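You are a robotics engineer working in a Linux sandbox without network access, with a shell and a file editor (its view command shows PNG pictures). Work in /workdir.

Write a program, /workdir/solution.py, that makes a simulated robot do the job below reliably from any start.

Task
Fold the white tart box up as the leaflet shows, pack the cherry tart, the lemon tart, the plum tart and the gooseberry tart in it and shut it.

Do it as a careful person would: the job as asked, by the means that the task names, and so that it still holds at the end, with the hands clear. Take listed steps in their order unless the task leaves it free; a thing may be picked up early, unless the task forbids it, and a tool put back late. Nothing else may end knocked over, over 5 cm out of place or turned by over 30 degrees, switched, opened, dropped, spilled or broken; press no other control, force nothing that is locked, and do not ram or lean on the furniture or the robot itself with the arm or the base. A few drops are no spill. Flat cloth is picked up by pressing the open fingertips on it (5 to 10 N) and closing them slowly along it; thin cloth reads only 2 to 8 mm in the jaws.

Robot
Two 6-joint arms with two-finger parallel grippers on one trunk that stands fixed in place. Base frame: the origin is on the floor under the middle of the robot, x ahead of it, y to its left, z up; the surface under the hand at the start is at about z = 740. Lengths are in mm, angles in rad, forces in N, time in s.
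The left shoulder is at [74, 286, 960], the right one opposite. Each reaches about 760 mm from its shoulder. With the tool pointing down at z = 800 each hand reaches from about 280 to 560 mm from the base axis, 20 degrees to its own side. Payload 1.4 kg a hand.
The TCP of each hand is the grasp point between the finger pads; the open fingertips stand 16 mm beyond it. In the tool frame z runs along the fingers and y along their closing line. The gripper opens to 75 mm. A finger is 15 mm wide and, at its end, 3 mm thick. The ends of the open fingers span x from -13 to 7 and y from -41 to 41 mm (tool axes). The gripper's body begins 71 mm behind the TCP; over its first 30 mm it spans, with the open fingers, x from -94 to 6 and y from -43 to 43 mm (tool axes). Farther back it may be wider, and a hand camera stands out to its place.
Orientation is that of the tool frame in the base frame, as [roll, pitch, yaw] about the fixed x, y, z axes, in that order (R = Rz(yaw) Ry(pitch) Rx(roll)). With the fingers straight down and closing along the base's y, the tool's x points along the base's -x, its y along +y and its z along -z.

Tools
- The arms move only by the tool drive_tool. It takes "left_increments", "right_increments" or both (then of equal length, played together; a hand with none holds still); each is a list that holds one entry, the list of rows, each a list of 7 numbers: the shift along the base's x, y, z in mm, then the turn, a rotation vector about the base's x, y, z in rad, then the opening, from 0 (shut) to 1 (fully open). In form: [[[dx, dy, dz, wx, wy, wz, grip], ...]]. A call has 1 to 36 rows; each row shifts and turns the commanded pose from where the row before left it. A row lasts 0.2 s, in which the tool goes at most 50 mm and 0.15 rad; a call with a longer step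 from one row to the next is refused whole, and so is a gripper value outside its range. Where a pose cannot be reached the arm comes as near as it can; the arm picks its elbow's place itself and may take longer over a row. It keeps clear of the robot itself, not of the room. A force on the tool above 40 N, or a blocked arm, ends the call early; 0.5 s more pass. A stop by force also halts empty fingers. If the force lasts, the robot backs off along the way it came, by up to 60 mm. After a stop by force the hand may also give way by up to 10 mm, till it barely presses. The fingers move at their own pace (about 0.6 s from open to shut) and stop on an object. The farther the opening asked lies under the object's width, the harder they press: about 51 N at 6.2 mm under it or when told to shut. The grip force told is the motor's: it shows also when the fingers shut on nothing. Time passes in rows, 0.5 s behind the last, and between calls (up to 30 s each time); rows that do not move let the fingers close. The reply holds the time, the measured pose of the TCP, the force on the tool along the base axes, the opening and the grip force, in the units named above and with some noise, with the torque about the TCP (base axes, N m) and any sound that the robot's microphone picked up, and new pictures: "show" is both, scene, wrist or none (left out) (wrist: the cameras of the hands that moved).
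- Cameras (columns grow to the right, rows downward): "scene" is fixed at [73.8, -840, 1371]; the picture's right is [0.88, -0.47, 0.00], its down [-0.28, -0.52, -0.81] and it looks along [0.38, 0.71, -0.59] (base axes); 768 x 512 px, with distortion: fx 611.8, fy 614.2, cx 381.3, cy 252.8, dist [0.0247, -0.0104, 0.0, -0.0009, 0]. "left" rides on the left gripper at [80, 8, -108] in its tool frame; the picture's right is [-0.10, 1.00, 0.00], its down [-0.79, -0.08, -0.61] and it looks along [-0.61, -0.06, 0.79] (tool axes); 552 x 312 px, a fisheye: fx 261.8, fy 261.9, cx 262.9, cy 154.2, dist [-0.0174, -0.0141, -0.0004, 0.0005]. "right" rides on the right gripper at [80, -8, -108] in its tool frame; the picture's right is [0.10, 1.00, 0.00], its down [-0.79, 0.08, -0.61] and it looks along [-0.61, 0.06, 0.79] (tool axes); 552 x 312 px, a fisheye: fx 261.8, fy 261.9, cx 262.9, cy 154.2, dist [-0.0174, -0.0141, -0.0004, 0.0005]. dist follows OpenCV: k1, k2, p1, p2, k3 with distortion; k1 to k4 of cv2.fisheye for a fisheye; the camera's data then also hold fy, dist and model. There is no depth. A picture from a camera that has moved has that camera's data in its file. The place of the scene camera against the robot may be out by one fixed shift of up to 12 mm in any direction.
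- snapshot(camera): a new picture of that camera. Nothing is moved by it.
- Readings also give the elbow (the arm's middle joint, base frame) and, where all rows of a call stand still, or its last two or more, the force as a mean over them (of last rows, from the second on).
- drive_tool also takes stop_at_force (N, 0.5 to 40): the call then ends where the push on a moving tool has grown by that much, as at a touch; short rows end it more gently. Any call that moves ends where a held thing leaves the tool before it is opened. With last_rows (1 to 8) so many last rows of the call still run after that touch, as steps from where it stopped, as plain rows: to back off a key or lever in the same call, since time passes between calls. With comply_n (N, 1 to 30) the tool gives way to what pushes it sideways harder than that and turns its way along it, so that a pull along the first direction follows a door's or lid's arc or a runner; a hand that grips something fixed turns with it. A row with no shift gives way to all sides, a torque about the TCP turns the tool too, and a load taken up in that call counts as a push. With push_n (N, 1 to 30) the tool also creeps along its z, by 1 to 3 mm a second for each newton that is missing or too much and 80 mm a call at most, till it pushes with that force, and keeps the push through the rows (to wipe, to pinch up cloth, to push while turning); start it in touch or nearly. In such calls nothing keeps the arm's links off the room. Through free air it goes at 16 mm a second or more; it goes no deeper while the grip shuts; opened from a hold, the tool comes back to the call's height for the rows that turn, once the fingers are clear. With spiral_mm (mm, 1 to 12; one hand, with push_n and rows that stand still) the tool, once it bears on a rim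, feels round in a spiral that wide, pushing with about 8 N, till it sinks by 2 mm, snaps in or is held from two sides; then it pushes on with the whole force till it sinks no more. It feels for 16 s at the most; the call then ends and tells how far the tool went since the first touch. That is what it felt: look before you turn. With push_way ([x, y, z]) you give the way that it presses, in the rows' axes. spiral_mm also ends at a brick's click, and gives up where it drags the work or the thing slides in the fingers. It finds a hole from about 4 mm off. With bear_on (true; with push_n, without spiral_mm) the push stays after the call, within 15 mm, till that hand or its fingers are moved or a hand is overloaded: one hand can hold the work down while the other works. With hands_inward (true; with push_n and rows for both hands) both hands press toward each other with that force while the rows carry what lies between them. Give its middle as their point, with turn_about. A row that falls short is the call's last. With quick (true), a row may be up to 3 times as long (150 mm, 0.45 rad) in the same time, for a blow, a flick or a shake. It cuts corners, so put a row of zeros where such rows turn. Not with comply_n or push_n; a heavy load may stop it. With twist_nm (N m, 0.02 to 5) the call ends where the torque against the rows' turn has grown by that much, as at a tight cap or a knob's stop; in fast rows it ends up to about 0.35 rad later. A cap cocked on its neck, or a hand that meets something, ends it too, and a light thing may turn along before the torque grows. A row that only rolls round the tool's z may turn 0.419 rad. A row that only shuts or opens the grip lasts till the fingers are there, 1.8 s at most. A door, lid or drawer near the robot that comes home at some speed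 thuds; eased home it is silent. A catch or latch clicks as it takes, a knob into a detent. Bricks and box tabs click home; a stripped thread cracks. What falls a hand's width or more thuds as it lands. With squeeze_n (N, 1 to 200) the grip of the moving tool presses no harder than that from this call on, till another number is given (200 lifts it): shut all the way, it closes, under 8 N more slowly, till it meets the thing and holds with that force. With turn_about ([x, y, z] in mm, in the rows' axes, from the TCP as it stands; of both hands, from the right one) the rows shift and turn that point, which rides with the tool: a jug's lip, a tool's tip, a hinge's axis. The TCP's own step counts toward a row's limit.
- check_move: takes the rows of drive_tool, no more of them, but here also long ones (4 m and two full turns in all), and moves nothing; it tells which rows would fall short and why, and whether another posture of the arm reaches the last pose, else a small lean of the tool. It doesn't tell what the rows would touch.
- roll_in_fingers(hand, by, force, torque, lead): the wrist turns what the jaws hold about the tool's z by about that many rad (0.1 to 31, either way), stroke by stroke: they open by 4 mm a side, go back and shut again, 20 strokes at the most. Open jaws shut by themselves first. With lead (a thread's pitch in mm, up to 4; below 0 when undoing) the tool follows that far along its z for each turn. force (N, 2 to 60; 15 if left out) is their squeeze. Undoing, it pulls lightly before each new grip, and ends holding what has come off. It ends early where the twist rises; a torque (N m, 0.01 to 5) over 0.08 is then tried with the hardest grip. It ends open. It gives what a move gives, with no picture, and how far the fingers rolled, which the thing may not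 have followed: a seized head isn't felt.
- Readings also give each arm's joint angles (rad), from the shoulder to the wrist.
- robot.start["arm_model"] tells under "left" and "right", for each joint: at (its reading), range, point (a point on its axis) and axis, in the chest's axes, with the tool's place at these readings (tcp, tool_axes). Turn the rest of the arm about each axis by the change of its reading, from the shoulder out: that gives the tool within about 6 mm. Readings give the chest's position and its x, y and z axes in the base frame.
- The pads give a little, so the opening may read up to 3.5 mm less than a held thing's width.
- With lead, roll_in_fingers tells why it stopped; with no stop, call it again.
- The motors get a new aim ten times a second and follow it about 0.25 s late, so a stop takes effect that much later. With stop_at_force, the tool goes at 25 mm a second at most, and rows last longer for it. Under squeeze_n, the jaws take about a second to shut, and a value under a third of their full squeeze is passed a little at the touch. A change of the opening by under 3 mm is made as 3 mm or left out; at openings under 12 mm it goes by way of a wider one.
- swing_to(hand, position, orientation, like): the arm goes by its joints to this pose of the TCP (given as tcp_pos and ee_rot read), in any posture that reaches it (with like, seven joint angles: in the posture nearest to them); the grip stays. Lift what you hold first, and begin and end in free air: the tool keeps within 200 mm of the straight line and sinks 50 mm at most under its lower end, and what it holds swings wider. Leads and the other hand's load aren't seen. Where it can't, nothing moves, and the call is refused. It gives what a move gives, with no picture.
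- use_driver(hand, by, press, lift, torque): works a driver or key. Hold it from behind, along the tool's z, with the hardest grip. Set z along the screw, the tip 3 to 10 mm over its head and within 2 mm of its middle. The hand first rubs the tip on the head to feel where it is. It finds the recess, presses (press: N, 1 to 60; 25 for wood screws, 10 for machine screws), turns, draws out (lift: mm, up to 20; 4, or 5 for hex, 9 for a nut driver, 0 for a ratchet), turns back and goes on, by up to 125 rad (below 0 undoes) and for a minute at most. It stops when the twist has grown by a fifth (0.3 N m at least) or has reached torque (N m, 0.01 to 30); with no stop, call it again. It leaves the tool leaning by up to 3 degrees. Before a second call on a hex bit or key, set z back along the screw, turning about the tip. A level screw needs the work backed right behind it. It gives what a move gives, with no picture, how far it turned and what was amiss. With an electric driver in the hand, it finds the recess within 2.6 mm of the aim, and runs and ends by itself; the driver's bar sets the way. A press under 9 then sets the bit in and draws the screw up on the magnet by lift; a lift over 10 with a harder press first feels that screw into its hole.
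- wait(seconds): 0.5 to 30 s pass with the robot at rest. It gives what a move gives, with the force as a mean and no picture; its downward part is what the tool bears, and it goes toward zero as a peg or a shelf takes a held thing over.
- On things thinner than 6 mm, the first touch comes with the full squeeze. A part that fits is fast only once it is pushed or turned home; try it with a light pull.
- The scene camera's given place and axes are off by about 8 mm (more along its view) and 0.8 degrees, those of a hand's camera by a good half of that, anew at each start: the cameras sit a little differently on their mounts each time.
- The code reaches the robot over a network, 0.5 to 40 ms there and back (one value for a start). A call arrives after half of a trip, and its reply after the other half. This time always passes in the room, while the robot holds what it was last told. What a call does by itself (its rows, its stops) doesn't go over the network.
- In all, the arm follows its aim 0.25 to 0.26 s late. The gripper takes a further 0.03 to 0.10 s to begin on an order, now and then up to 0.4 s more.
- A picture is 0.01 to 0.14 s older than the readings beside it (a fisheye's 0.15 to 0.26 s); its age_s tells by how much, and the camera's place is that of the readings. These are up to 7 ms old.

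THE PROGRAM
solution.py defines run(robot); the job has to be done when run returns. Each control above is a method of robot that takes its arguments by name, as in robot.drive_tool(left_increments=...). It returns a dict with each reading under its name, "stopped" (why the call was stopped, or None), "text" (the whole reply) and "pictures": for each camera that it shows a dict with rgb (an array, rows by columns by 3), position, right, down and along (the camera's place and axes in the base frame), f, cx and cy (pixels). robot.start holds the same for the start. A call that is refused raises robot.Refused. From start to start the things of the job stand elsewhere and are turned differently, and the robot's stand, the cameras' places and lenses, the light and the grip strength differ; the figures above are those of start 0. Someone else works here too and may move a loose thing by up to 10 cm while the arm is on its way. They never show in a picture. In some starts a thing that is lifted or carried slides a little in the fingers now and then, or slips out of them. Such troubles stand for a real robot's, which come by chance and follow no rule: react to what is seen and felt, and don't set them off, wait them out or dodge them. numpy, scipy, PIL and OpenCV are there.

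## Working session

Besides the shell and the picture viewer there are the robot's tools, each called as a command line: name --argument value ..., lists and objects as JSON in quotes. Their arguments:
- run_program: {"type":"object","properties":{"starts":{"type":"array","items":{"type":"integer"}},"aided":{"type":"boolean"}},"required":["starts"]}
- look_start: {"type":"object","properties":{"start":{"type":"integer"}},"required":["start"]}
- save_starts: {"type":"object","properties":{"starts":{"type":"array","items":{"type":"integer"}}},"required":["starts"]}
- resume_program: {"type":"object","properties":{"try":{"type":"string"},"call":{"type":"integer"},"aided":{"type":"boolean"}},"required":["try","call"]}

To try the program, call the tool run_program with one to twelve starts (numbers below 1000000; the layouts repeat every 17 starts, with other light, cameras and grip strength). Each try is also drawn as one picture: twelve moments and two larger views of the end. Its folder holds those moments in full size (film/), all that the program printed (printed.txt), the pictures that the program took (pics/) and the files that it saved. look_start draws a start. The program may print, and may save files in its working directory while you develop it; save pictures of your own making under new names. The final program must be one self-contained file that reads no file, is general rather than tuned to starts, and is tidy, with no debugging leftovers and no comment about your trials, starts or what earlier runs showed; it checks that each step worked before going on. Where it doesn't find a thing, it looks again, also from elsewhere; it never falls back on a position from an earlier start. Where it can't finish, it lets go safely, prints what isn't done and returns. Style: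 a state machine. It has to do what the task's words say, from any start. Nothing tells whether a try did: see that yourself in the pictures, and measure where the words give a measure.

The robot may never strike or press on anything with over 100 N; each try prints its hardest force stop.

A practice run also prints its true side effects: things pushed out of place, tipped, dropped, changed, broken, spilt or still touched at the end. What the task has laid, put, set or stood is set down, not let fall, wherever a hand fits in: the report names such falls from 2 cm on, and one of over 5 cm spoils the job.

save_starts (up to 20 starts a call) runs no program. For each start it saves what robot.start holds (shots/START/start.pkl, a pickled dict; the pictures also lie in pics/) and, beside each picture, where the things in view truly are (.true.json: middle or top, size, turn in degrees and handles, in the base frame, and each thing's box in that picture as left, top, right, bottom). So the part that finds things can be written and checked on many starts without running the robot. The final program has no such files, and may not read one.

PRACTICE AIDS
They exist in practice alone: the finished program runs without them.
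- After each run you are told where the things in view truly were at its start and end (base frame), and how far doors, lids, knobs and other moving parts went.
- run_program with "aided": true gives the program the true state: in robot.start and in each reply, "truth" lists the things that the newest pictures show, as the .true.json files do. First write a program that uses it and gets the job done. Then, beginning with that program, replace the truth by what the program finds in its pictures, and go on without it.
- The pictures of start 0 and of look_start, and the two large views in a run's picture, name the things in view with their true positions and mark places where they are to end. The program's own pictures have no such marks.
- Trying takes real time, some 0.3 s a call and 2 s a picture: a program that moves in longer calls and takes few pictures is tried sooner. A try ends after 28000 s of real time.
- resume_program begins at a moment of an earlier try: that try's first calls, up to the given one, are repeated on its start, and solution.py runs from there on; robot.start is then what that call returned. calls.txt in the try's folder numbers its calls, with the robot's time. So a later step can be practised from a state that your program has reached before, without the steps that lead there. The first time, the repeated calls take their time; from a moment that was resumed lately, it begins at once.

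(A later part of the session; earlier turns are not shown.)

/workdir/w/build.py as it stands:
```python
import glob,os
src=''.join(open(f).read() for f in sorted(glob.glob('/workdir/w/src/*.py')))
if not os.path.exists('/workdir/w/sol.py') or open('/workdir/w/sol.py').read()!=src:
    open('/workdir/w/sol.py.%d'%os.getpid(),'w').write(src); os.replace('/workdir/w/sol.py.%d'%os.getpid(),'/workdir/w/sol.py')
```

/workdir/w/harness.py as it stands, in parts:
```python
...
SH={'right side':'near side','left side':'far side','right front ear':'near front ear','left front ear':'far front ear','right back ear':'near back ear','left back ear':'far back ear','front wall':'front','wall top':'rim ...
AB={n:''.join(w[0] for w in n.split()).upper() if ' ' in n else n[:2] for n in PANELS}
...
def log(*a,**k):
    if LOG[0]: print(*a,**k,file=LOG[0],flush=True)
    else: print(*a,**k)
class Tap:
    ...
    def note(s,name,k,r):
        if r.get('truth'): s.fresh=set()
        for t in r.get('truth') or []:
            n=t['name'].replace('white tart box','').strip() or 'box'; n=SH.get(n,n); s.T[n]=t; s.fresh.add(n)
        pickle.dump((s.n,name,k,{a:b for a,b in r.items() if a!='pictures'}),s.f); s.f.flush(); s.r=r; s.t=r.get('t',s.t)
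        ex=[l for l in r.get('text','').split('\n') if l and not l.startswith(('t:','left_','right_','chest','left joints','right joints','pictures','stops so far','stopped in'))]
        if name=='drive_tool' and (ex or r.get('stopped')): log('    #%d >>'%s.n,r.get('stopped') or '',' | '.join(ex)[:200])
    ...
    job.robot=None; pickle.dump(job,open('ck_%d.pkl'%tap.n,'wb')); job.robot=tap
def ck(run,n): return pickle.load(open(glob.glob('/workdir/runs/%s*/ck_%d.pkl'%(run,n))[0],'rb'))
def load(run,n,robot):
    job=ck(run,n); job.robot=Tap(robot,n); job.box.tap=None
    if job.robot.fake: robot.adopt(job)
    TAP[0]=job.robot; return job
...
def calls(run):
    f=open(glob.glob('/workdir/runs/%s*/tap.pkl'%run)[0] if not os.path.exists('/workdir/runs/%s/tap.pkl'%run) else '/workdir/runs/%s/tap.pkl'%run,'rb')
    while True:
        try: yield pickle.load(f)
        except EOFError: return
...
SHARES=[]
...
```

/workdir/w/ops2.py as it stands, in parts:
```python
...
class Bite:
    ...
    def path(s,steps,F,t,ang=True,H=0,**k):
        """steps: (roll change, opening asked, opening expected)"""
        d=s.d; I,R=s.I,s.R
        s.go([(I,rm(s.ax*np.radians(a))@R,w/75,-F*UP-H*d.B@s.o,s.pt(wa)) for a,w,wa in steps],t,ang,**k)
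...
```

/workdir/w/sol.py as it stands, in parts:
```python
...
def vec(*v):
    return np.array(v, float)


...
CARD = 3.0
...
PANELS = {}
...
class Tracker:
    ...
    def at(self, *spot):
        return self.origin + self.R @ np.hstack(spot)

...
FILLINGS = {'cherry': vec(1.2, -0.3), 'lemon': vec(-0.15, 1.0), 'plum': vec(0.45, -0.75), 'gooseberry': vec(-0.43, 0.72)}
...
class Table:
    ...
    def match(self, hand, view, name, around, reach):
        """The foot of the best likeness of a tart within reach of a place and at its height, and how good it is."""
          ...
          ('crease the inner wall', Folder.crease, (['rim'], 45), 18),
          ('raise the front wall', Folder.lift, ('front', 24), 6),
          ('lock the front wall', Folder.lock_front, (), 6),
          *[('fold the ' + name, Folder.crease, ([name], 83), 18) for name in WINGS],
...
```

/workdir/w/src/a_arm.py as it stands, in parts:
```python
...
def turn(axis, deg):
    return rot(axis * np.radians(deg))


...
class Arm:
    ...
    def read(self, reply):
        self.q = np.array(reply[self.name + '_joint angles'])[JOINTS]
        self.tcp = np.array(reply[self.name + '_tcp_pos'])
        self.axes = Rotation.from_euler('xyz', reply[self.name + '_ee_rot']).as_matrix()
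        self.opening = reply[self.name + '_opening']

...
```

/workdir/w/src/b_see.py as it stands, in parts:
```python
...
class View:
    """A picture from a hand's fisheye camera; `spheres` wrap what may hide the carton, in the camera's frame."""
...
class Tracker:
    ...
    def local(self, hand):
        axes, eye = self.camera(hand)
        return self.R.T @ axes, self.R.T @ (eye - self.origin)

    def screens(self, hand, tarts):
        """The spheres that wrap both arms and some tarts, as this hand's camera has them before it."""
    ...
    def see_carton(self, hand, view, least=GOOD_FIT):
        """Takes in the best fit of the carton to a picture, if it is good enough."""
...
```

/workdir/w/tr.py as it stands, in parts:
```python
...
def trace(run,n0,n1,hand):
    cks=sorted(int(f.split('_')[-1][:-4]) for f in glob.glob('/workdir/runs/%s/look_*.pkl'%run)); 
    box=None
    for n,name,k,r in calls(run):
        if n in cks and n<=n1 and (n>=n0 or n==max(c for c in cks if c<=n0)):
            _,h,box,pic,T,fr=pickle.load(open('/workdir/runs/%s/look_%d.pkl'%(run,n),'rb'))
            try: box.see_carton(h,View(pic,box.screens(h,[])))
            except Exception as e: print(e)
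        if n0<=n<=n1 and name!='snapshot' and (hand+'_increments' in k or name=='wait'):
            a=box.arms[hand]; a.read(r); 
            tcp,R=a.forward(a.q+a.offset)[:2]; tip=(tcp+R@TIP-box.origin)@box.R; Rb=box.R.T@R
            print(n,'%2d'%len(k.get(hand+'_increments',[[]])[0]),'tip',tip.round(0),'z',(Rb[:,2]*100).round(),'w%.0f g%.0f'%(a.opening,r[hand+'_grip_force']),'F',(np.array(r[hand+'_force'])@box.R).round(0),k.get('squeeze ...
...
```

View /workdir/w/m.png

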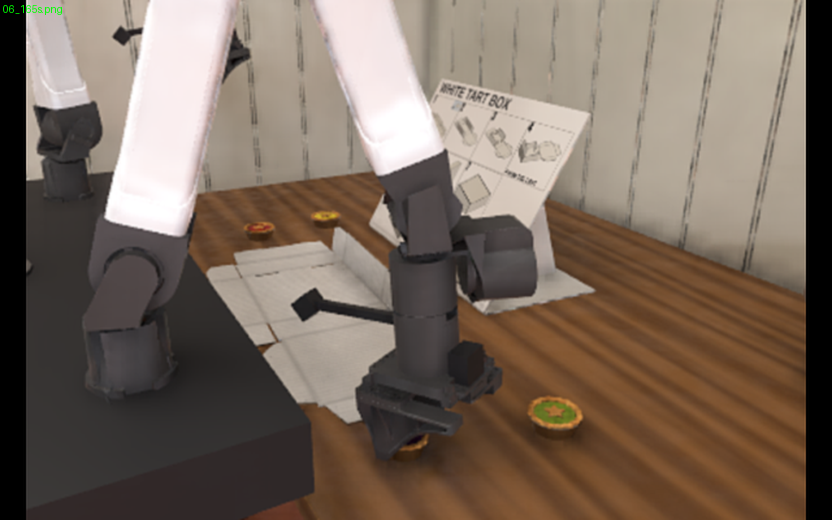

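```bash
cd /workdir/w; export OMP_NUM_THREADS=1 OPENBLAS_NUM_THREADS=1; python3 ov.py 087s22:772 087s24:745 087s24:752 087s24:773; grep -h -A3 "crease the back wall" ../runs/087*/log.txt | grep "room" | sort | uniq -c;  for d in ../runs/087*; do sed -n '/crease the back wall/,/pack the tarts/p' $d/log.txt | grep -o " ba=[0-9?]*/[0-9]*\| li=[0-9?]*/[0-9]*" | tr '\n' ' '; echo $d; done
```

```text
      1     room 16 (left,20,-35,5,-28,15) (near wing,right,-232,5,47,66)
      2     room 17 (left,20,0,20,-28,15) (near wing,right,-232,5,47,66)
      3     room 17 (left,20,0,5,-28,15) (near wing,right,-232,5,47,66)
      1     room 18 (left,20,0,5,-28,15) (near wing,right,-232,5,47,66)
      2     room 20 (left,20,-35,5,-28,15) (near wing,right,-232,5,47,66)
      2     room 22 (left,20,-35,5,-28,15) (near wing,right,-232,5,47,66)
 ba=24/25  li=6/3  ba=43/44  li=14/11 ../runs/087_start17
 ba=?/23  li=9/4  ba=43/45  li=?/9 ../runs/087_start19
 ba=?/24  li=8/3  ba=42/40  li=?/14 ../runs/087_start20
 ba=?/22  li=7/3  ba=43/44  li=?/12 ../runs/087_start22
 ba=?/25  li=6/3  ba=43/39  li=?/17 ../runs/087_start23
 ba=?/16  li=18/3  ba=8/16  ba=12/23  li=?/30  ba=12/18  li=?/37  ba=12/18  ba=12/23  li=?/33  ba=12/19  li=?/36  ba=12/20  ba=12/18  ba=12/18  ba=12/22  li=?/32  ba=12/20  ba=12/20  ba=12/18  li=?/37  ba=12/18  ba=12/19  ba=?/24  ba=13/21  li=?/40  ba=12/20  ba=?/20  li=?/42 ../runs/087_start24
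 ba=?/26  li=6/3  ba=43/39  li=?/12 ../runs/087_start25
../runs/087_start27
 ba=?/25  li=5/3  ba=44/38  li=?/16 ../runs/087_start29
 ba=?/25  li=8/3  ba=43/42  li=?/10 ../runs/087_start30
 ba=?/24  li=5/2  ba=43/42  li=?/13 ../runs/087_start32
 ba=?/24  li=7/3  ba=43/39  li=?/15 ../runs/087_start33
```

View /workdir/w/m.png

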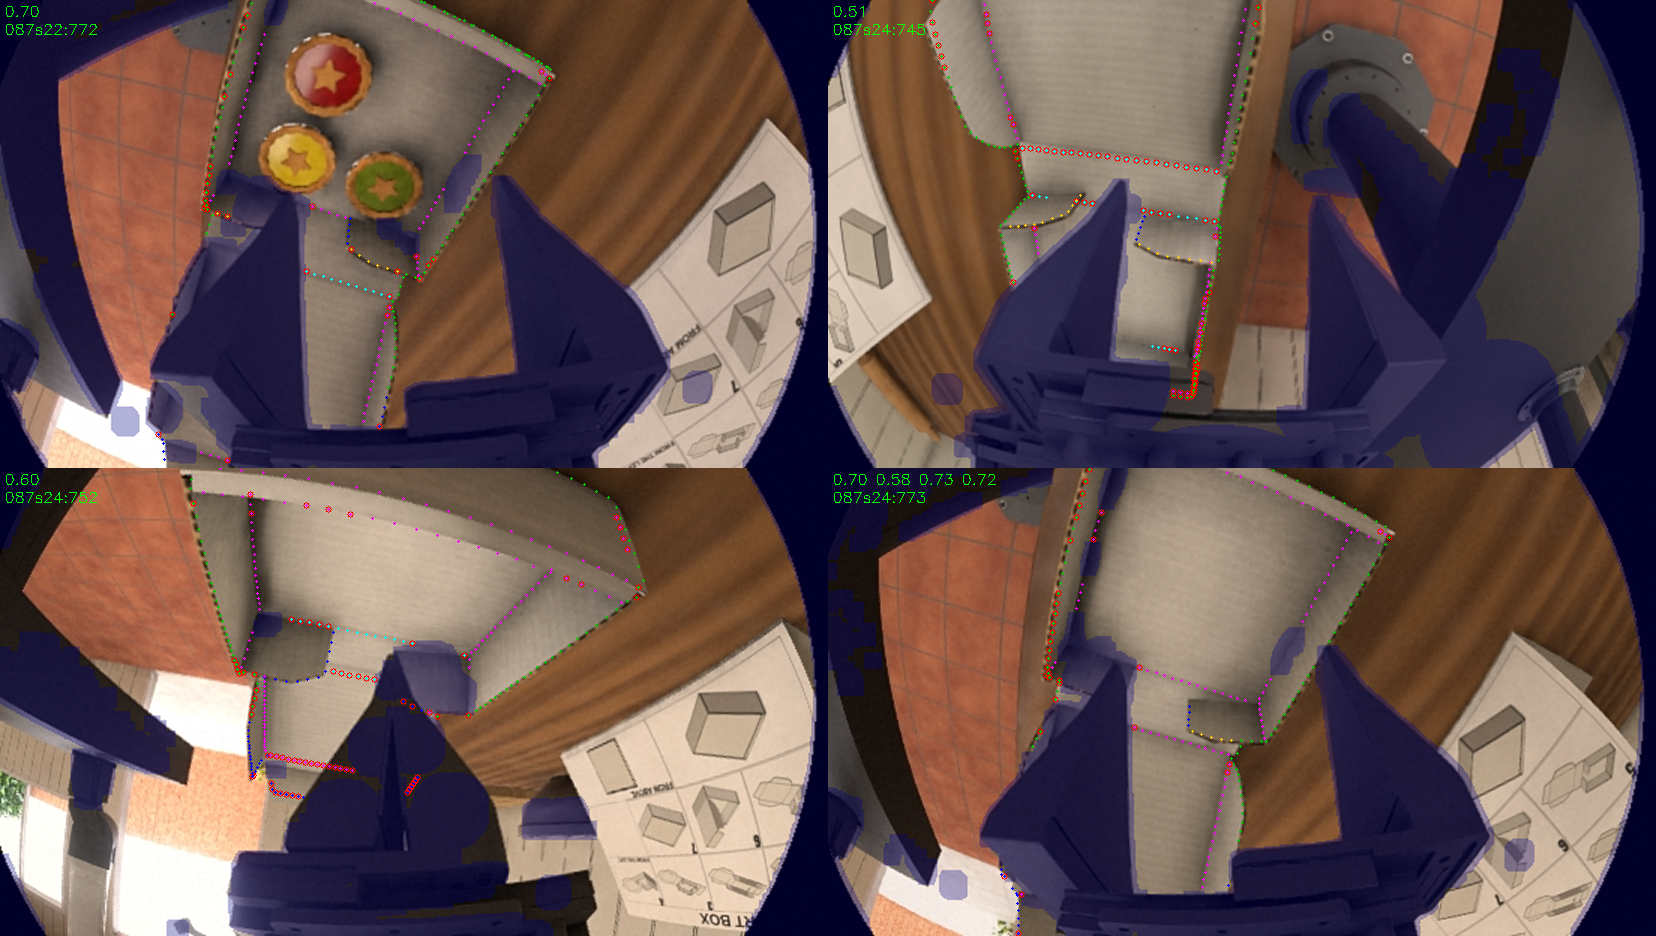

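```bash
cd /workdir/w; export OMP_NUM_THREADS=1 OPENBLAS_NUM_THREADS=1; cat > hist.py <<'E'
"""hist.py RUN panel... : true history of folds"""
from harness import *
import re
for d in sorted(glob.glob('/workdir/runs/%s*'%sys.argv[1].replace('s','_start')),key=lambda d:int(d.split('start')[1])):
    run=os.path.basename(d); H={n:[] for n in PANELS}
    for n,name,kw,r in calls(run):
        for t in r.get('truth') or []:
            k=SH.get(t['name'].replace('white tart box','').strip())
            if k and AB[k] in sys.argv[2:] and abs(t['now']-(H[k][-1][1] if H[k] else 0))>1.5: H[k].append((n,t['now']))
    print(run[4:],' | '.join('%s '%AB[k]+' '.join('%d:%.0f'%x for x in v) for k,v in H.items() if v))
E
python3 hist.py 087 FBE NBE | cut -c1-260; grep -n "^#" ../runs/087_start24/log.txt | awk '{printf "%s %s%s%s; ",$1,$3,$5,$6}' | sed -E 's/[0-9]+:#//g' | cut -c1-1100
```

```text
start17 NBE 220:151 222:91 747:89 | FBE 133:-2 171:152 173:91 747:89
start19 NBE 306:151 308:91 | FBE 228:-3 230:-1 252:152 254:91
start20 NBE 79:-3 80:-1 256:151 258:91 | FBE 182:-2 206:152 208:91 816:89
start22 NBE 304:150 306:90 | FBE 195:-3 255:151 257:91
start23 NBE 206:-2 296:151 298:91 | FBE 90:-4 91:-12 92:1 244:151 246:91
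start24 NBE 267:151 269:90 | FBE 217:123 218:126 219:75
start25 NBE 318:151 320:90 | FBE 187:-2 266:152 268:91 868:89
start27 NBE 280:152 282:91 | FBE 184:-4 185:-1 229:152 231:91
start29 NBE 292:151 294:91 | FBE 202:-4 203:-1 240:152 242:91 1181:89
start30 NBE 152:-2 232:152 234:91 | FBE 101:-2 102:-5 103:-1 178:151 180:91
start32 NBE 208:151 210:91 | FBE 91:-2 157:152 159:91 739:89
start33 NBE 259:151 261:91 | FBE 181:-5 182:-1 207:151 209:90
0 findthings; 50 raiseside; 61 raiseside; 71 raiseside; 84 raiseside; 86 bringcartonwithin; 120 bringcartonwithin; 139 raisefarside; 151 raisefarside; 161 raisefarside; 171 raisefarside; 182 raisefarside; 184 raisenearside; 197 raisenearside; 199 foldthefar; 221 foldthefar; 246 foldthenear; 271 foldthenear; 295 creaseinnerwall; 311 creaseinnerwall; 322 creaseinnerwall; 333 creaseinnerwall; 343 creaseinnerwall; 351 creaseinnerwall; 362 creaseinnerwall; 381 creaseinnerwall; 383 bringcartonwithin; 387 bringcartonwithin; 405 raisefrontwall; 432 lockfrontwall; 450 findcartonagain; 458 lockfrontwall; 521 lockfrontwall; 570 foldfarwing; 585 foldfarwing; 595 foldfarwing; 609 foldfarwing; 620 foldfarwing; 631 foldfarwing; 642 foldfarwing; 653 foldfarwing; 655 foldnearwing; 667 foldnearwing; 675 foldnearwing; 686 foldnearwing; 688 foldflap; 700 foldflap; 709 foldflap; 716 foldflap; 718 creasebackwall; 745 raiselid; 773 raiselid; 798 bringcartonwithin; 814 raiselid; 838 bringcartonwithin; 853 raiselid; 878 raiselid; 900 bringcartonwithin; 915 raiselid; 
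```

```bash
cd /workdir/w; export OMP_NUM_THREADS=1 OPENBLAS_NUM_THREADS=1; cat > ts.py <<'E'
"""tart scores in all saved looks: true tart in view vs. best false match"""
from harness import *
import re
def table_of(run):
    return ck(run,sorted(int(f.split('_')[-1][:-4]) for f in glob.glob('/workdir/runs/%s/ck_*.pkl'%run))[2]).table
def looks(run,tag):
    for l in open('/workdir/runs/%s/log.txt'%run):
        m=re.match(r'\s+#(\d+) %s'%tag,l)
        if m and os.path.exists('/workdir/runs/%s/look_%s.pkl'%(run,m[1])): yield pickle.load(open('/workdir/runs/%s/look_%s.pkl'%(run,m[1]),'rb'))
if __name__=='__main__':
  for d in sorted(glob.glob('/workdir/runs/087*'))+sorted(glob.glob('/workdir/runs/080_start[134]')):
    run=os.path.basename(d); tb=table_of(run); good={n:[] for n in FILLINGS}; bad=[0]; err=[0]
    for k,(n,hand,box,pic,T,fr) in enumerate(looks(run,'count_packed')):
        if k>6: break
        v=View(pic,box.screens(hand,[])); box.see_carton(hand,v,0.3); tb.box=box
        for name in FILLINGS:
            foot,score=tb.match(hand,v,name,box.at(0,0,CARD),75); t=T.get(name+' tart')
            loc=(vec(*t['centre'])-T['box']['centre'])@turn(Z,T['box']['yaw']-180)+(0,1.8,0) if t else vec(999,0,0)
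            if np.abs(loc[:2]).max()<75: good[name].append(score); err.append(np.linalg.norm(((foot-box.origin)@box.R-loc)[:2]))
            else: bad.append(score)
    print(run,{n[0]:round(float(min(s)),2) for n,s in good.items() if s},'false %.2f err %.1f'%(max(bad),max(err)))
E
python3 ts.py
```

```text
087_start17 {'c': 0.8, 'l': 0.7, 'p': 0.55, 'g': 0.75} false 0.12 err 2.7
087_start19 {'c': 0.57, 'l': 0.85, 'p': 0.76, 'g': 0.91} false 0.12 err 1.4
087_start20 {'c': 0.81, 'l': 0.85, 'p': 0.64, 'g': 0.6} false 0.07 err 2.4
087_start22 {'c': 0.43, 'l': 0.61, 'g': 0.89} false 0.07 err 3.1
087_start23 {'c': 0.81, 'l': 0.85, 'p': 0.68, 'g': 0.51} false 0.00 err 2.0
087_start24 {} false 0.00 err 0.0
087_start25 {'c': 0.86, 'l': 0.68, 'p': 0.71, 'g': 0.85} false 0.07 err 2.9
087_start27 {} false 0.00 err 0.0
087_start29 {'c': 0.77, 'l': 0.62, 'p': 0.5, 'g': 0.79} false 0.05 err 3.0
087_start30 {'c': 0.61, 'l': 0.86, 'p': 0.76, 'g': 0.92} false 0.13 err 1.3
087_start32 {'c': 0.84, 'l': 0.62, 'p': 0.7, 'g': 0.89} false 0.07 err 2.0
087_start33 {'c': 0.86, 'l': 0.83, 'p': 0.91, 'g': 0.78} false 0.08 err 1.8
080_start1 {'c': 0.89, 'l': 0.85, 'p': 0.58, 'g': 0.59} false 0.00 err 1.1
080_start3 {'c': 0.54, 'l': 0.84, 'p': 0.92, 'g': 0.54} false 0.04 err 1.6
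080_start4 {'c': 0.63, 'l': 0.83, 'p': 0.53, 'g': 0.87} false 0.00 err 2.4
```

```bash
cd /workdir/w; export OMP_NUM_THREADS=1 OPENBLAS_NUM_THREADS=1; sed -n '/^#199/,/^#246/p' ../runs/087_start24/log.txt | cut -c1-160; grep -oh " [NF][BF]E=[0-9?]*/[0-9]*" ../runs/087*/log.txt | grep -v "?" | tr -d ' ' | awk -F'[=/]' '{k=$1; d=$3-$2; if($2>60){n[k]++; s[k]=s[k]" "d}} END{for(k in n) print k,s[k]}'; python3 ov.py 087s24:211 087s24:221
```

```text
#199 t386 fold in the far back ear
    room 40 (left,170,-35,5,-15,12) far back ear(right,1,14,87,0)
    #203 l q0.80 (364 3 y3) d(+9 -0 -0.1)
    #211 r FAIL0.16 (364 3 y3) d(+9 -0 -0.1)
    #211 r q0.64 (364 3 y3) d(-4 +17 -0.1)
    #221 r q0.81 (349 12 y-4) d(+10 +1 -0.1) FS=74/77 FBE=75/74
#221 t446 fold in the far front ear
    room 40 (right,-230,70,5,0,12) far front ear(left,-1,26,78,0)
    #228 r q0.72 (349 12 y-4) d(+13 +7 -0.3)
    #238 l q0.67 (349 12 y-4) d(+11 +5 -0.5)
    #246 l q0.80 (349 12 y-4) d(+9 +5 -0.4) FS=78/78 FFE=90/91
#246 t510 fold in the near back ear
FBE  0 0 0 0 2 0 -1 -3 -2 0 0 0 1 0 0 -2 1 1
NBE  1 -1 1 -1 1 -1 2 -1 1 -1 -1 -1 0 0 -1 -1 -2 -1 -1
FFE  -1 -1 -4 -5 0 -4 -5 0 0 -1 2 1 2 0 -4 -5 -2 -1 0 3 -3 -5 -5 0 -5 1 -1 -3 -4
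NFE  0 -1 0 0 0 3 0 0 0 0 1 3 0 0 -1 2 -2 1 -2 -1 1 -2 -4 1 0 1 -2
```

View /workdir/w/m.png

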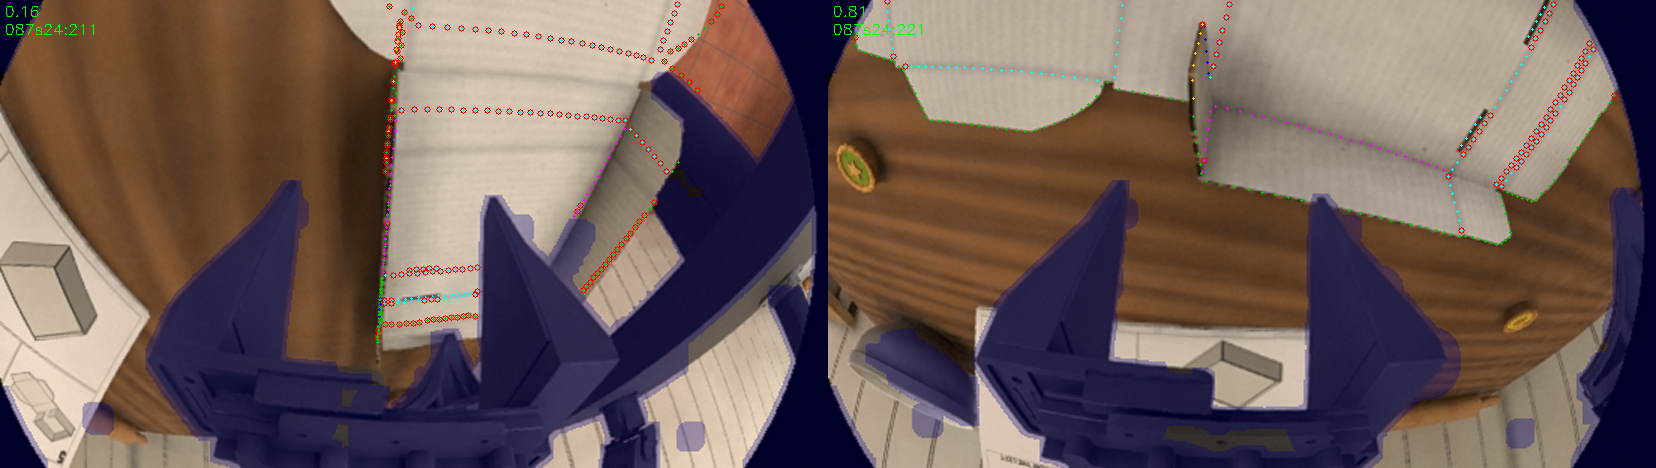

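```bash
cd /workdir/w; export OMP_NUM_THREADS=1 OPENBLAS_NUM_THREADS=1; cat > fw.py <<'E'
from harness import *
import re
from multiprocessing import Pool
def cases():
    for d in sorted(glob.glob('/workdir/runs/08[07]*')):
        run=os.path.basename(d); L=open(d+'/log.txt').read().split('\n#')
        for sec in L:
            if 'raise the front wall' in sec.split('\n')[0] and 'UPSET' not in sec:
                ns=re.findall(r'#(\d+) l (?:q|FAIL)',sec)
                if len(set(ns))>1: yield run,ns[0],ns[-1]; break
def get(run,n): return pickle.load(open('/workdir/runs/%s/look_%s.pkl'%(run,n),'rb'))
F=('front','rim','inner')
def one(c):
    run,n0,n=c; n,hand,box,pic,T,fr=get(run,n); T0=get(run,n0)[4]; v=View(pic,box.screens(hand,[]))
    o='%s %4d before %s true %s prior %s'%(run[4:],n,[round(T0[k]['now']) for k in F],[round(T[k]['now']) for k in F],[round(box[k]) for k in F])
    b=copy.deepcopy(box); b.see_carton(hand,v,0); o+=' old %s %.2f'%([round(b[k]) for k in F],SHARES[0])
    b=copy.deepcopy(box); b.ranges={}; b.guesses=[{'front':(f,2.5),'inner':(i,5),'rim':(4,4)} for f in (0,14,28,40) for i in (45,58,70)]
    b.see_carton(hand,v,0); o+=' new %s'%([round(b[k]) for k in F])+' '+' '.join('%.0f'%(100*x) for x in np.reshape(SHARES,(4,3)).max(1))
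    return o
if __name__=='__main__':
    with Pool(2) as p: print('\n'.join(p.map(one,list(cases()))).replace(', ',','))
E
python3 fw.py
```

```text
start0  302 before [0,4,82] true [29,1,63] prior [29,6,79] old [33,7,62] 0.51 new [37,10,84] 32 49 64 65
start1  457 before [0,4,85] true [27,2,67] prior [29,7,84] old [33,7,64] 0.59 new [18,6,71] 38 66 62 63
start10  346 before [0,4,76] true [28,2,61] prior [29,5,74] old [18,3,72] 0.74 new [19,8,64] 70 75 71 71
start12  360 before [0,4,85] true [28,1,66] prior [29,8,80] old [31,6,63] 0.67 new [31,2,67] 49 66 67 67
start15  313 before [0,4,75] true [28,2,63] prior [29,7,71] old [24,5,63] 0.59 new [3,11,80] 68 68 63 60
start16  352 before [0,7,78] true [28,4,61] prior [29,7,77] old [28,8,56] 0.70 new [3,12,81] 74 70 70 70
start2  379 before [0,4,85] true [28,2,69] prior [29,10,79] old [6,11,80] 0.72 new [3,11,82] 73 69 63 67
start3  362 before [0,4,81] true [28,2,63] prior [29,7,78] old [30,8,60] 0.65 new [27,5,62] 64 62 68 64
start4  458 before [0,1,84] true [27,-1,68] prior [29,7,79] old [25,4,67] 0.64 new [3,11,80] 71 70 69 69
start5  396 before [0,3,42] true [28,4,42] prior [29,3,41] old [29,3,42] 0.67 new [29,4,58] 50 66 68 65
start17  339 before [0,1,75] true [29,-1,61] prior [29,6,69] old [25,4,60] 0.62 new [28,3,57] 58 60 65 61
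start19  395 before [0,5,84] true [28,2,64] prior [29,7,81] old [36,8,92] 0.68 new [37,11,86] 36 52 67 68
start20  376 before [0,1,43] true [30,1,44] prior [29,1,43] old [30,1,43] 0.73 new [30,2,42] 50 70 73 71
start22  415 before [0,7,83] true [29,4,60] prior [29,7,81] old [30,7,60] 0.68 new [29,2,66] 67 68 70 66
start23  417 before [0,3,80] true [29,1,62] prior [29,5,78] old [34,8,93] 0.62 new [28,3,60] 42 61 64 61
start24  432 before [0,1,70] true [26,0,68] prior [29,7,63] old [37,9,71] 0.57 new [2,11,81] 69 69 64 69
start25  420 before [0,1,83] true [28,-1,67] prior [29,6,78] old [36,7,64] 0.56 new [29,5,60] 58 58 65 60
start27  411 before [0,14,71] true [27,10,56] prior [29,6,76] old [15,5,75] 0.63 new [31,4,64] 63 65 64 67
start29  442 before [0,4,43] true [30,3,43] prior [29,4,42] old [29,3,42] 0.72 new [29,2,44] 45 65 71 65
start30  344 before [0,7,78] true [28,5,59] prior [29,6,79] old [28,7,57] 0.64 new [27,4,61] 40 57 64 62
start32  337 before [0,6,86] true [27,3,66] prior [29,7,86] old [28,7,62] 0.67 new [28,2,67] 50 61 67 64
start33  355 before [0,6,75] true [28,4,61] prior [29,7,73] old [19,5,70] 0.70 new [28,9,54] 71 71 72 72
```

```bash
cd /workdir/w; export OMP_NUM_THREADS=1 OPENBLAS_NUM_THREADS=1; cat > fw2.py <<'E'
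from fw import *
def cases():
    for d in sorted(glob.glob('/workdir/runs/08[07]*')):
        run=os.path.basename(d); k=0
        for f in sorted(glob.glob(d+'/look_*.pkl'),key=lambda f:int(f.split('_')[-1][:-4])):
            n=int(f.split('_')[-1][:-4])
            if 290<n<620:
                n,hand,box,pic,T,fr=get(run,n)
                if 'front' in fr and 20<T['front']['now']<60 and box.local(hand)[1][2]>270 and k<2: k+=1; yield run,n
def one(c):
    run,n=c; n,hand,box,pic,T,fr=get(run,n); v=View(pic,box.screens(hand,[]))
    o='%s %4d %s eye %s true %s prior %s'%(run[4:],n,hand[0],box.local(hand)[1].round(-1).astype(int).tolist(),[round(T[k]['now']) for k in F],[round(box[k]) for k in F])
    b=copy.deepcopy(box); b.ranges={}; b.guesses=[{'front':(f,5),'inner':(i,8),'rim':(8,8)} for f in (0,14,28,42,54) for i in (45,62,80)]
    b.see_carton(hand,v,0); o+=' new %s'%([round(b[k]) for k in F])+' '+' '.join('%.0f'%(100*x) for x in np.reshape(SHARES,(5,3)).max(1))
    return o
if __name__=='__main__':
    with Pool(2) as p: print('\n'.join(p.map(one,list(cases()))).replace(', ',','))
E
python3 fw2.py;  python3 ov.py 087s27:411 087s27:455 087s27:439 087s27:449
```

```text
start0  318 l eye [-60,170,320] true [29,1,63] prior [32,8,63] new [27,8,59] 76 77 76 76 70
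start0  319 r eye [-110,-260,320] true [29,1,63] prior [32,8,63] new [38,-9,72] 88 89 90 91 89
start1  473 l eye [-30,150,320] true [28,2,67] prior [32,8,64] new [23,6,68] 78 77 78 78 73
start1  474 r eye [-50,-270,330] true [28,2,67] prior [32,8,64] new [39,0,66] 84 84 84 84 83
start10  364 l eye [-50,150,330] true [28,2,61] prior [18,3,72] new [23,20,49] 81 80 79 78 75
start10  365 r eye [-50,-270,320] true [28,2,61] prior [18,3,72] new [33,10,56] 79 80 80 80 80
start12  382 l eye [-60,150,320] true [28,1,66] prior [31,6,63] new [27,0,69] 77 78 77 75 71
start12  383 r eye [-50,-260,310] true [28,1,66] prior [31,6,63] new [37,-7,75] 89 90 91 91 90
start2  535 l eye [-50,150,320] true [50,3,29] prior [50,9,58] new [51,-5,63] 57 71 73 73 73
start2  536 r eye [-60,-270,320] true [50,3,29] prior [50,9,58] new [49,0,39] 77 85 87 89 89
start5  520 l eye [-50,150,310] true [53,24,74] prior [51,46,54] new [52,26,71] 60 60 78 79 78
start5  521 r eye [-70,-270,330] true [53,24,74] prior [51,46,54] new [31,18,89] 86 86 87 87 87
start24  454 l eye [-60,150,320] true [26,0,68] prior [37,8,71] new [25,8,54] 82 84 84 82 64
start24  455 r eye [-50,-270,320] true [26,0,68] prior [37,8,71] new [38,-7,75] 86 87 87 88 84
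start25  443 l eye [-70,150,320] true [28,-1,67] prior [36,6,60] new [28,13,53] 72 72 72 72 65
start25  444 r eye [-60,-270,330] true [28,-1,67] prior [36,6,60] new [23,17,52] 81 82 81 81 78
start27  455 l eye [-50,150,320] true [35,10,42] prior [25,4,72] new [34,7,45] 70 72 74 70 70
start27  456 r eye [-90,-260,330] true [35,10,42] prior [25,4,72] new [45,-15,66] 82 85 85 85 86
```

View /workdir/w/m.png

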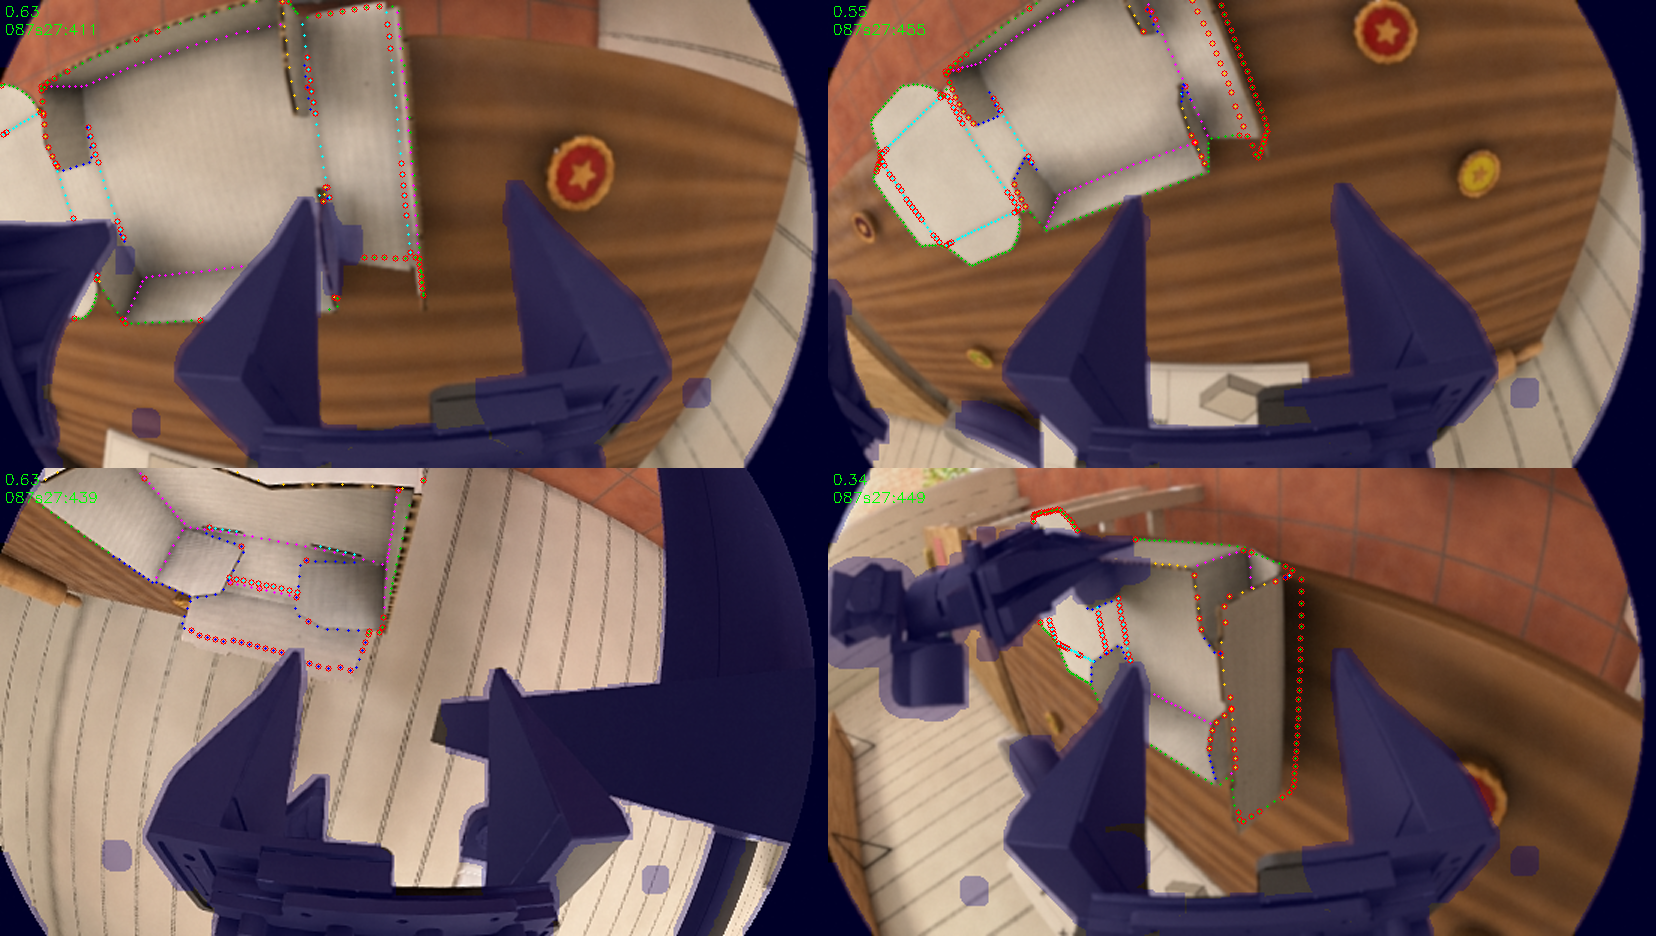

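```bash
cd /workdir/w; export OMP_NUM_THREADS=1 OPENBLAS_NUM_THREADS=1; cat > fw3.py <<'E'
from fw import *
def cases():
    for d in sorted(glob.glob('/workdir/runs/08[07]*')):
        run=os.path.basename(d); L=open(d+'/log.txt').read().split('\n#'); k=0
        for sec in L:
            if 'lock the front wall' in sec.split('\n')[0]:
                ns=re.findall(r'#(\d+) l (?:q|FAIL)',sec)
                if ns and k<(2 if '087' in run else 1): k+=1; yield run,ns[0]
def one(c):
    run,n=c; n,hand,box,pic,T,fr=get(run,n); v=View(pic,box.screens(hand,[]))
    o='%s %4d eye %s true %s prior %s'%(run[4:],n,box.local(hand)[1].round(-1).astype(int).tolist(),[round(T[k]['now']) for k in F],[round(box[k]) for k in F])
    b=copy.deepcopy(box); b.ranges={}; b.guesses=[{'front':(f,5),'inner':(i,8),'rim':(4 if f<40 else 20,4 if f<40 else 8)} for f in (0,14,28,40,52) for i in (45,62,80)]
    b.see_carton(hand,v,0); o+=' new %s'%([round(b[k]) for k in F])+' '+' '.join('%.0f'%(100*x) for x in np.reshape(SHARES,(5,3)).max(1))
    return o
if __name__=='__main__':
    with Pool(2) as p: print('\n'.join(p.map(one,list(cases()))).replace(', ',','))
E
python3 fw3.py
```

```text
start0  313 eye [-130,250,200] true [29,1,63] prior [32,8,63] new [28,1,63] 41 63 63 59 39
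start1  468 eye [-100,250,210] true [27,2,67] prior [32,8,64] new [26,18,50] 40 58 58 59 43
start10  397 eye [-130,280,200] true [30,2,53] prior [28,-5,61] new [28,15,39] 70 71 72 73 45
start12  396 eye [-130,260,200] true [28,1,66] prior [28,4,63] new [27,26,42] 29 68 68 70 36
start15  324 eye [-130,280,200] true [28,2,63] prior [27,4,62] new [24,33,34] 64 67 67 71 36
start16  365 eye [-130,270,200] true [28,4,61] prior [28,8,57] new [26,28,37] 67 69 69 71 46
start2  411 eye [-120,200,200] true [51,2,44] prior [50,14,61] new [51,3,42] 25 27 47 67 68
start3  373 eye [-130,260,200] true [28,2,63] prior [29,8,61] new [28,6,58] 35 67 67 66 41
start4  471 eye [-120,270,200] true [27,-1,68] prior [27,3,66] new [25,25,43] 74 74 74 75 42
start5  407 eye [-130,290,180] true [28,4,42] prior [29,3,42] new [29,1,42] 25 55 54 52 38
start17  356 eye [-120,280,200] true [29,-1,61] prior [27,3,58] new [27,20,40] 32 64 65 67 35
start19  412 eye [-130,200,190] true [29,2,67] prior [37,6,91] new [28,9,56] 51 77 76 62 50
start19  518 eye [-130,260,210] true [51,4,35] prior [52,2,36] new [51,2,36] 46 46 75 75 75
start20  393 eye [-130,300,180] true [30,1,43] prior [30,1,43] new [30,8,35] 41 63 64 64 49
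start22  432 eye [-130,260,200] true [29,4,60] prior [30,7,60] new [28,25,39] 40 75 74 79 44
start23  434 eye [-120,200,190] true [30,1,65] prior [34,8,93] new [28,8,53] 46 63 63 60 46
start23  530 eye [-120,270,210] true [51,3,29] prior [50,4,31] new [48,0,37] 27 33 56 55 55
start24  448 eye [-120,220,200] true [26,0,68] prior [37,8,71] new [27,3,63] 59 78 76 71 56
start24  472 eye [-130,220,210] true [26,0,68] prior [41,7,71] new [25,22,46] 53 76 77 77 49
start25  437 eye [-130,250,210] true [28,-1,67] prior [36,6,60] new [26,22,44] 40 60 61 61 46
start25  460 eye [-130,270,200] true [28,-1,67] prior [30,5,60] new [25,31,38] 34 57 57 64 39
start27  449 eye [-130,250,200] true [35,10,42] prior [25,4,72] new [36,2,48] 35 66 67 67 42
start27  473 eye [-130,250,200] true [35,10,42] prior [27,4,71] new [34,16,36] 42 57 58 64 44
start29  457 eye [-130,300,190] true [30,3,43] prior [30,3,42] new [31,1,42] 29 58 58 57 39
start29  512 eye [-130,160,190] true [51,37,70] prior [59,12,83] new [52,27,73] 34 35 42 62 62
start30  359 eye [-130,260,190] true [28,5,59] prior [28,7,57] new [27,24,39] 37 72 73 75 43
start32  354 eye [-130,260,200] true [27,3,66] prior [28,7,62] new [28,1,66] 63 63 64 63 37
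start33  394 eye [-130,280,210] true [30,3,55] prior [29,2,56] new [28,17,40] 45 76 77 77 48
```

```bash
cd /workdir/w; export OMP_NUM_THREADS=1 OPENBLAS_NUM_THREADS=1; cat tr.py; python3 tr.py 087s27 526 608 left | cut -c1-170 | awk 'NR<=34 || NR%4==0'
```

```text
"""tr.py run n0 n1 hand : trace of calls with the fingertip in the true box frame"""
from harness import *
def trace(run,n0,n1,hand):
    cks=sorted(int(f.split('_')[-1][:-4]) for f in glob.glob('/workdir/runs/%s/look_*.pkl'%run)); 
    box=None
    for n,name,k,r in calls(run):
        if n in cks and n<=n1 and (n>=n0 or n==max(c for c in cks if c<=n0)):
            _,h,box,pic,T,fr=pickle.load(open('/workdir/runs/%s/look_%d.pkl'%(run,n),'rb'))
            try: box.see_carton(h,View(pic,box.screens(h,[])))
            except Exception as e: print(e)
        if n0<=n<=n1 and name!='snapshot' and (hand+'_increments' in k or name=='wait'):
            a=box.arms[hand]; a.read(r); 
            tcp,R=a.forward(a.q+a.offset)[:2]; tip=(tcp+R@TIP-box.origin)@box.R; Rb=box.R.T@R
            print(n,'%2d'%len(k.get(hand+'_increments',[[]])[0]),'tip',tip.round(0),'z',(Rb[:,2]*100).round(),'w%.0f g%.0f'%(a.opening,r[hand+'_grip_force']),'F',(np.array(r[hand+'_force'])@box.R).round(0),k.get('squeeze_n',''),r.get('heard') or '',(r.get('stopped') or '')[17:60])
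if __name__=='__main__':
    trace(sys.argv[1].replace('s','_start'),int(sys.argv[2]),int(sys.argv[3]),sys.argv[4])
526  2 tip [-62.  68.  91.] z [ -9. -66. -74.] w45 g0 F [-0. -0. -1.]   
527  2 tip [-62. 113.  62.] z [ -9. -66. -74.] w45 g0 F [ 1. -0.  0.]   
528  1 tip [-62. 116.  61.] z [ -9. -66. -74.] w45 g0 F [-1. -0.  1.]   
529  1 tip [-59. 112.  63.] z [ -9. -67. -74.] w45 g0 F [-1.  1.  0.]   
530  1 tip [-59. 112.  64.] z [ -8. -67. -74.] w45 g0 F [ 2. -0. -2.]   
531  3 tip [-59. 109.  57.] z [ -8. -67. -74.] w45 g0 F [-1.  6.  7.] 28  
532  2 tip [-59. 110.  54.] z [ -8. -66. -75.] w45 g1 F [-0.  8.  7.] 28  
533  2 tip [-61. 111.  48.] z [ -9. -64. -76.] w45 g1 F [0. 8. 6.] 28  
534  2 tip [-61. 109.  54.] z [ -9. -65. -75.] w45 g1 F [0. 7. 5.] 28  
535  1 tip [-59. 105.  62.] z [ -9. -67. -73.] w45 g0 F [2. 1. 1.] 28  
536  2 tip [-57. 106.  63.] z [ -8. -68. -73.] w45 g0 F [-0. -0.  0.] 28  
537  1 tip [-59. 107.  64.] z [ -9. -67. -73.] w45 g0 F [ 1.  0. -1.] 28  
538  2 tip [-59.  90.  70.] z [-10. -69. -72.] w45 g0 F [-1.  5.  6.] 28  
539  2 tip [-59.  90.  69.] z [-10. -69. -71.] w45 g0 F [-1.  4.  7.] 28  
540  2 tip [-58.  91.  68.] z [ -9. -69. -72.] w45 g0 F [-0.  5. 11.] 28  
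541  2 tip [-57.  86.  69.] z [ -9. -66. -75.] w45 g0 F [-0.  5.  9.] 28  
542  1 tip [-57.  86.  68.] z [ -8. -65. -75.] w45 g0 F [-0.  6. 12.] 28  
543  1 tip [-56.  87.  68.] z [ -8. -65. -76.] w45 g0 F [-0.  4. 12.] 28  
544  1 tip [-61.  87.  66.] z [ -9. -60. -79.] w45 g0 F [-0.  7. 12.] 28  
545  1 tip [-61.  87.  66.] z [ -9. -60. -80.] w45 g0 F [-0.  7. 11.] 28  
546  1 tip [-60.  87.  66.] z [ -9. -59. -80.] w45 g0 F [-0.  6. 12.] 28  
547  1 tip [-60.  78.  68.] z [ -9. -58. -81.] w45 g0 F [-0.  6. 12.] 28  
548  1 tip [-60.  76.  69.] z [ -9. -58. -81.] w45 g0 F [-1.  5. 12.] 28  
549  1 tip [-60.  76.  69.] z [ -9. -58. -81.] w45 g0 F [-1.  5. 13.] 28  
550  1 tip [-60.  66.  70.] z [ -9. -56. -82.] w45 g0 F [-2.  4. 12.] 28  
551  1 tip [-59.  66.  69.] z [ -9. -56. -82.] w44 g0 F [-1.  3. 13.] 28  
552  1 tip [-60.  67.  69.] z [ -9. -56. -82.] w44 g0 F [-1.  3. 13.] 28  
553  3 tip [-57.  90.  53.] z [ -7. -23. -97.] w42 g2 F [-0.  6. 14.] 28  
554  1 tip [-58.  89.  53.] z [ -8. -23. -97.] w42 g2 F [-1.  6. 15.] 28  
555  1 tip [-58.  88.  53.] z [ -8. -23. -97.] w42 g3 F [ 2.  7. 15.] 28  
556  2 tip [-57.  88.  52.] z [ -8. -16. -98.] w42 g2 F [ 1.  7. 15.]   
557  2 tip [-58.  87.  51.] z [ -8. -15. -99.] w42 g2 F [-0.  7. 17.]   
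558  2 tip [-58.  87.  50.] z [ -8. -15. -99.] w42 g2 F [ 1.  9. 19.]   
559  2 tip [-59.  89.  48.] z [ -8. -11. -99.] w36 g4 F [ 2.  9. 24.]   
561  1 tip [-58.  88.  49.] z [ -8. -11. -99.] w36 g4 F [ 2.  9. 24.]   
565  2 tip [-59.  83.  49.] z [-10.  -5. -99.] w20 g2 F [ 3. 10. 26.]   
569  5 tip [-58.  92.  49.] z [ -8. -10. -99.] w35 g0 F [ 3.  3. 19.]   
573  1 tip [-58.  89.  48.] z [ -9.  -7. -99.] w30 g0 F [ 2.  8. 28.]   
577  1 tip [-58.  84.  48.] z [-10.  -4. -99.] w21 g0 F [ 2.  8. 27.]   
581  1 tip [-57.  89.  48.] z [ -7. -12. -99.] w35 g0 F [ 3.  7. 22.]   
585  2 tip [-58.  81.  49.] z [-10.  -5. -99.] w19 g0 F [ 1.  7. 24.]   
589  5 tip [-57.  89.  49.] z [ -7. -11. -99.] w35 g0 F [ 1.  4. 19.]   
593  1 tip [-58.  86.  48.] z [-10.  -8. -99.] w29 g0 F [ 2.  9. 27.]   
597  1 tip [-59.  82.  48.] z [-10.  -5. -99.] w18 g0 F [ 2.  7. 27.]   
602  4 tip [-64.  79.  47.] z [-56. -12. -82.] w12 g0 F [13.  0. 27.]   
606  4 tip [-77.  89.  45.] z [-61. -10. -78.] w13 g0 F [ 6.  3. 31.]   
```

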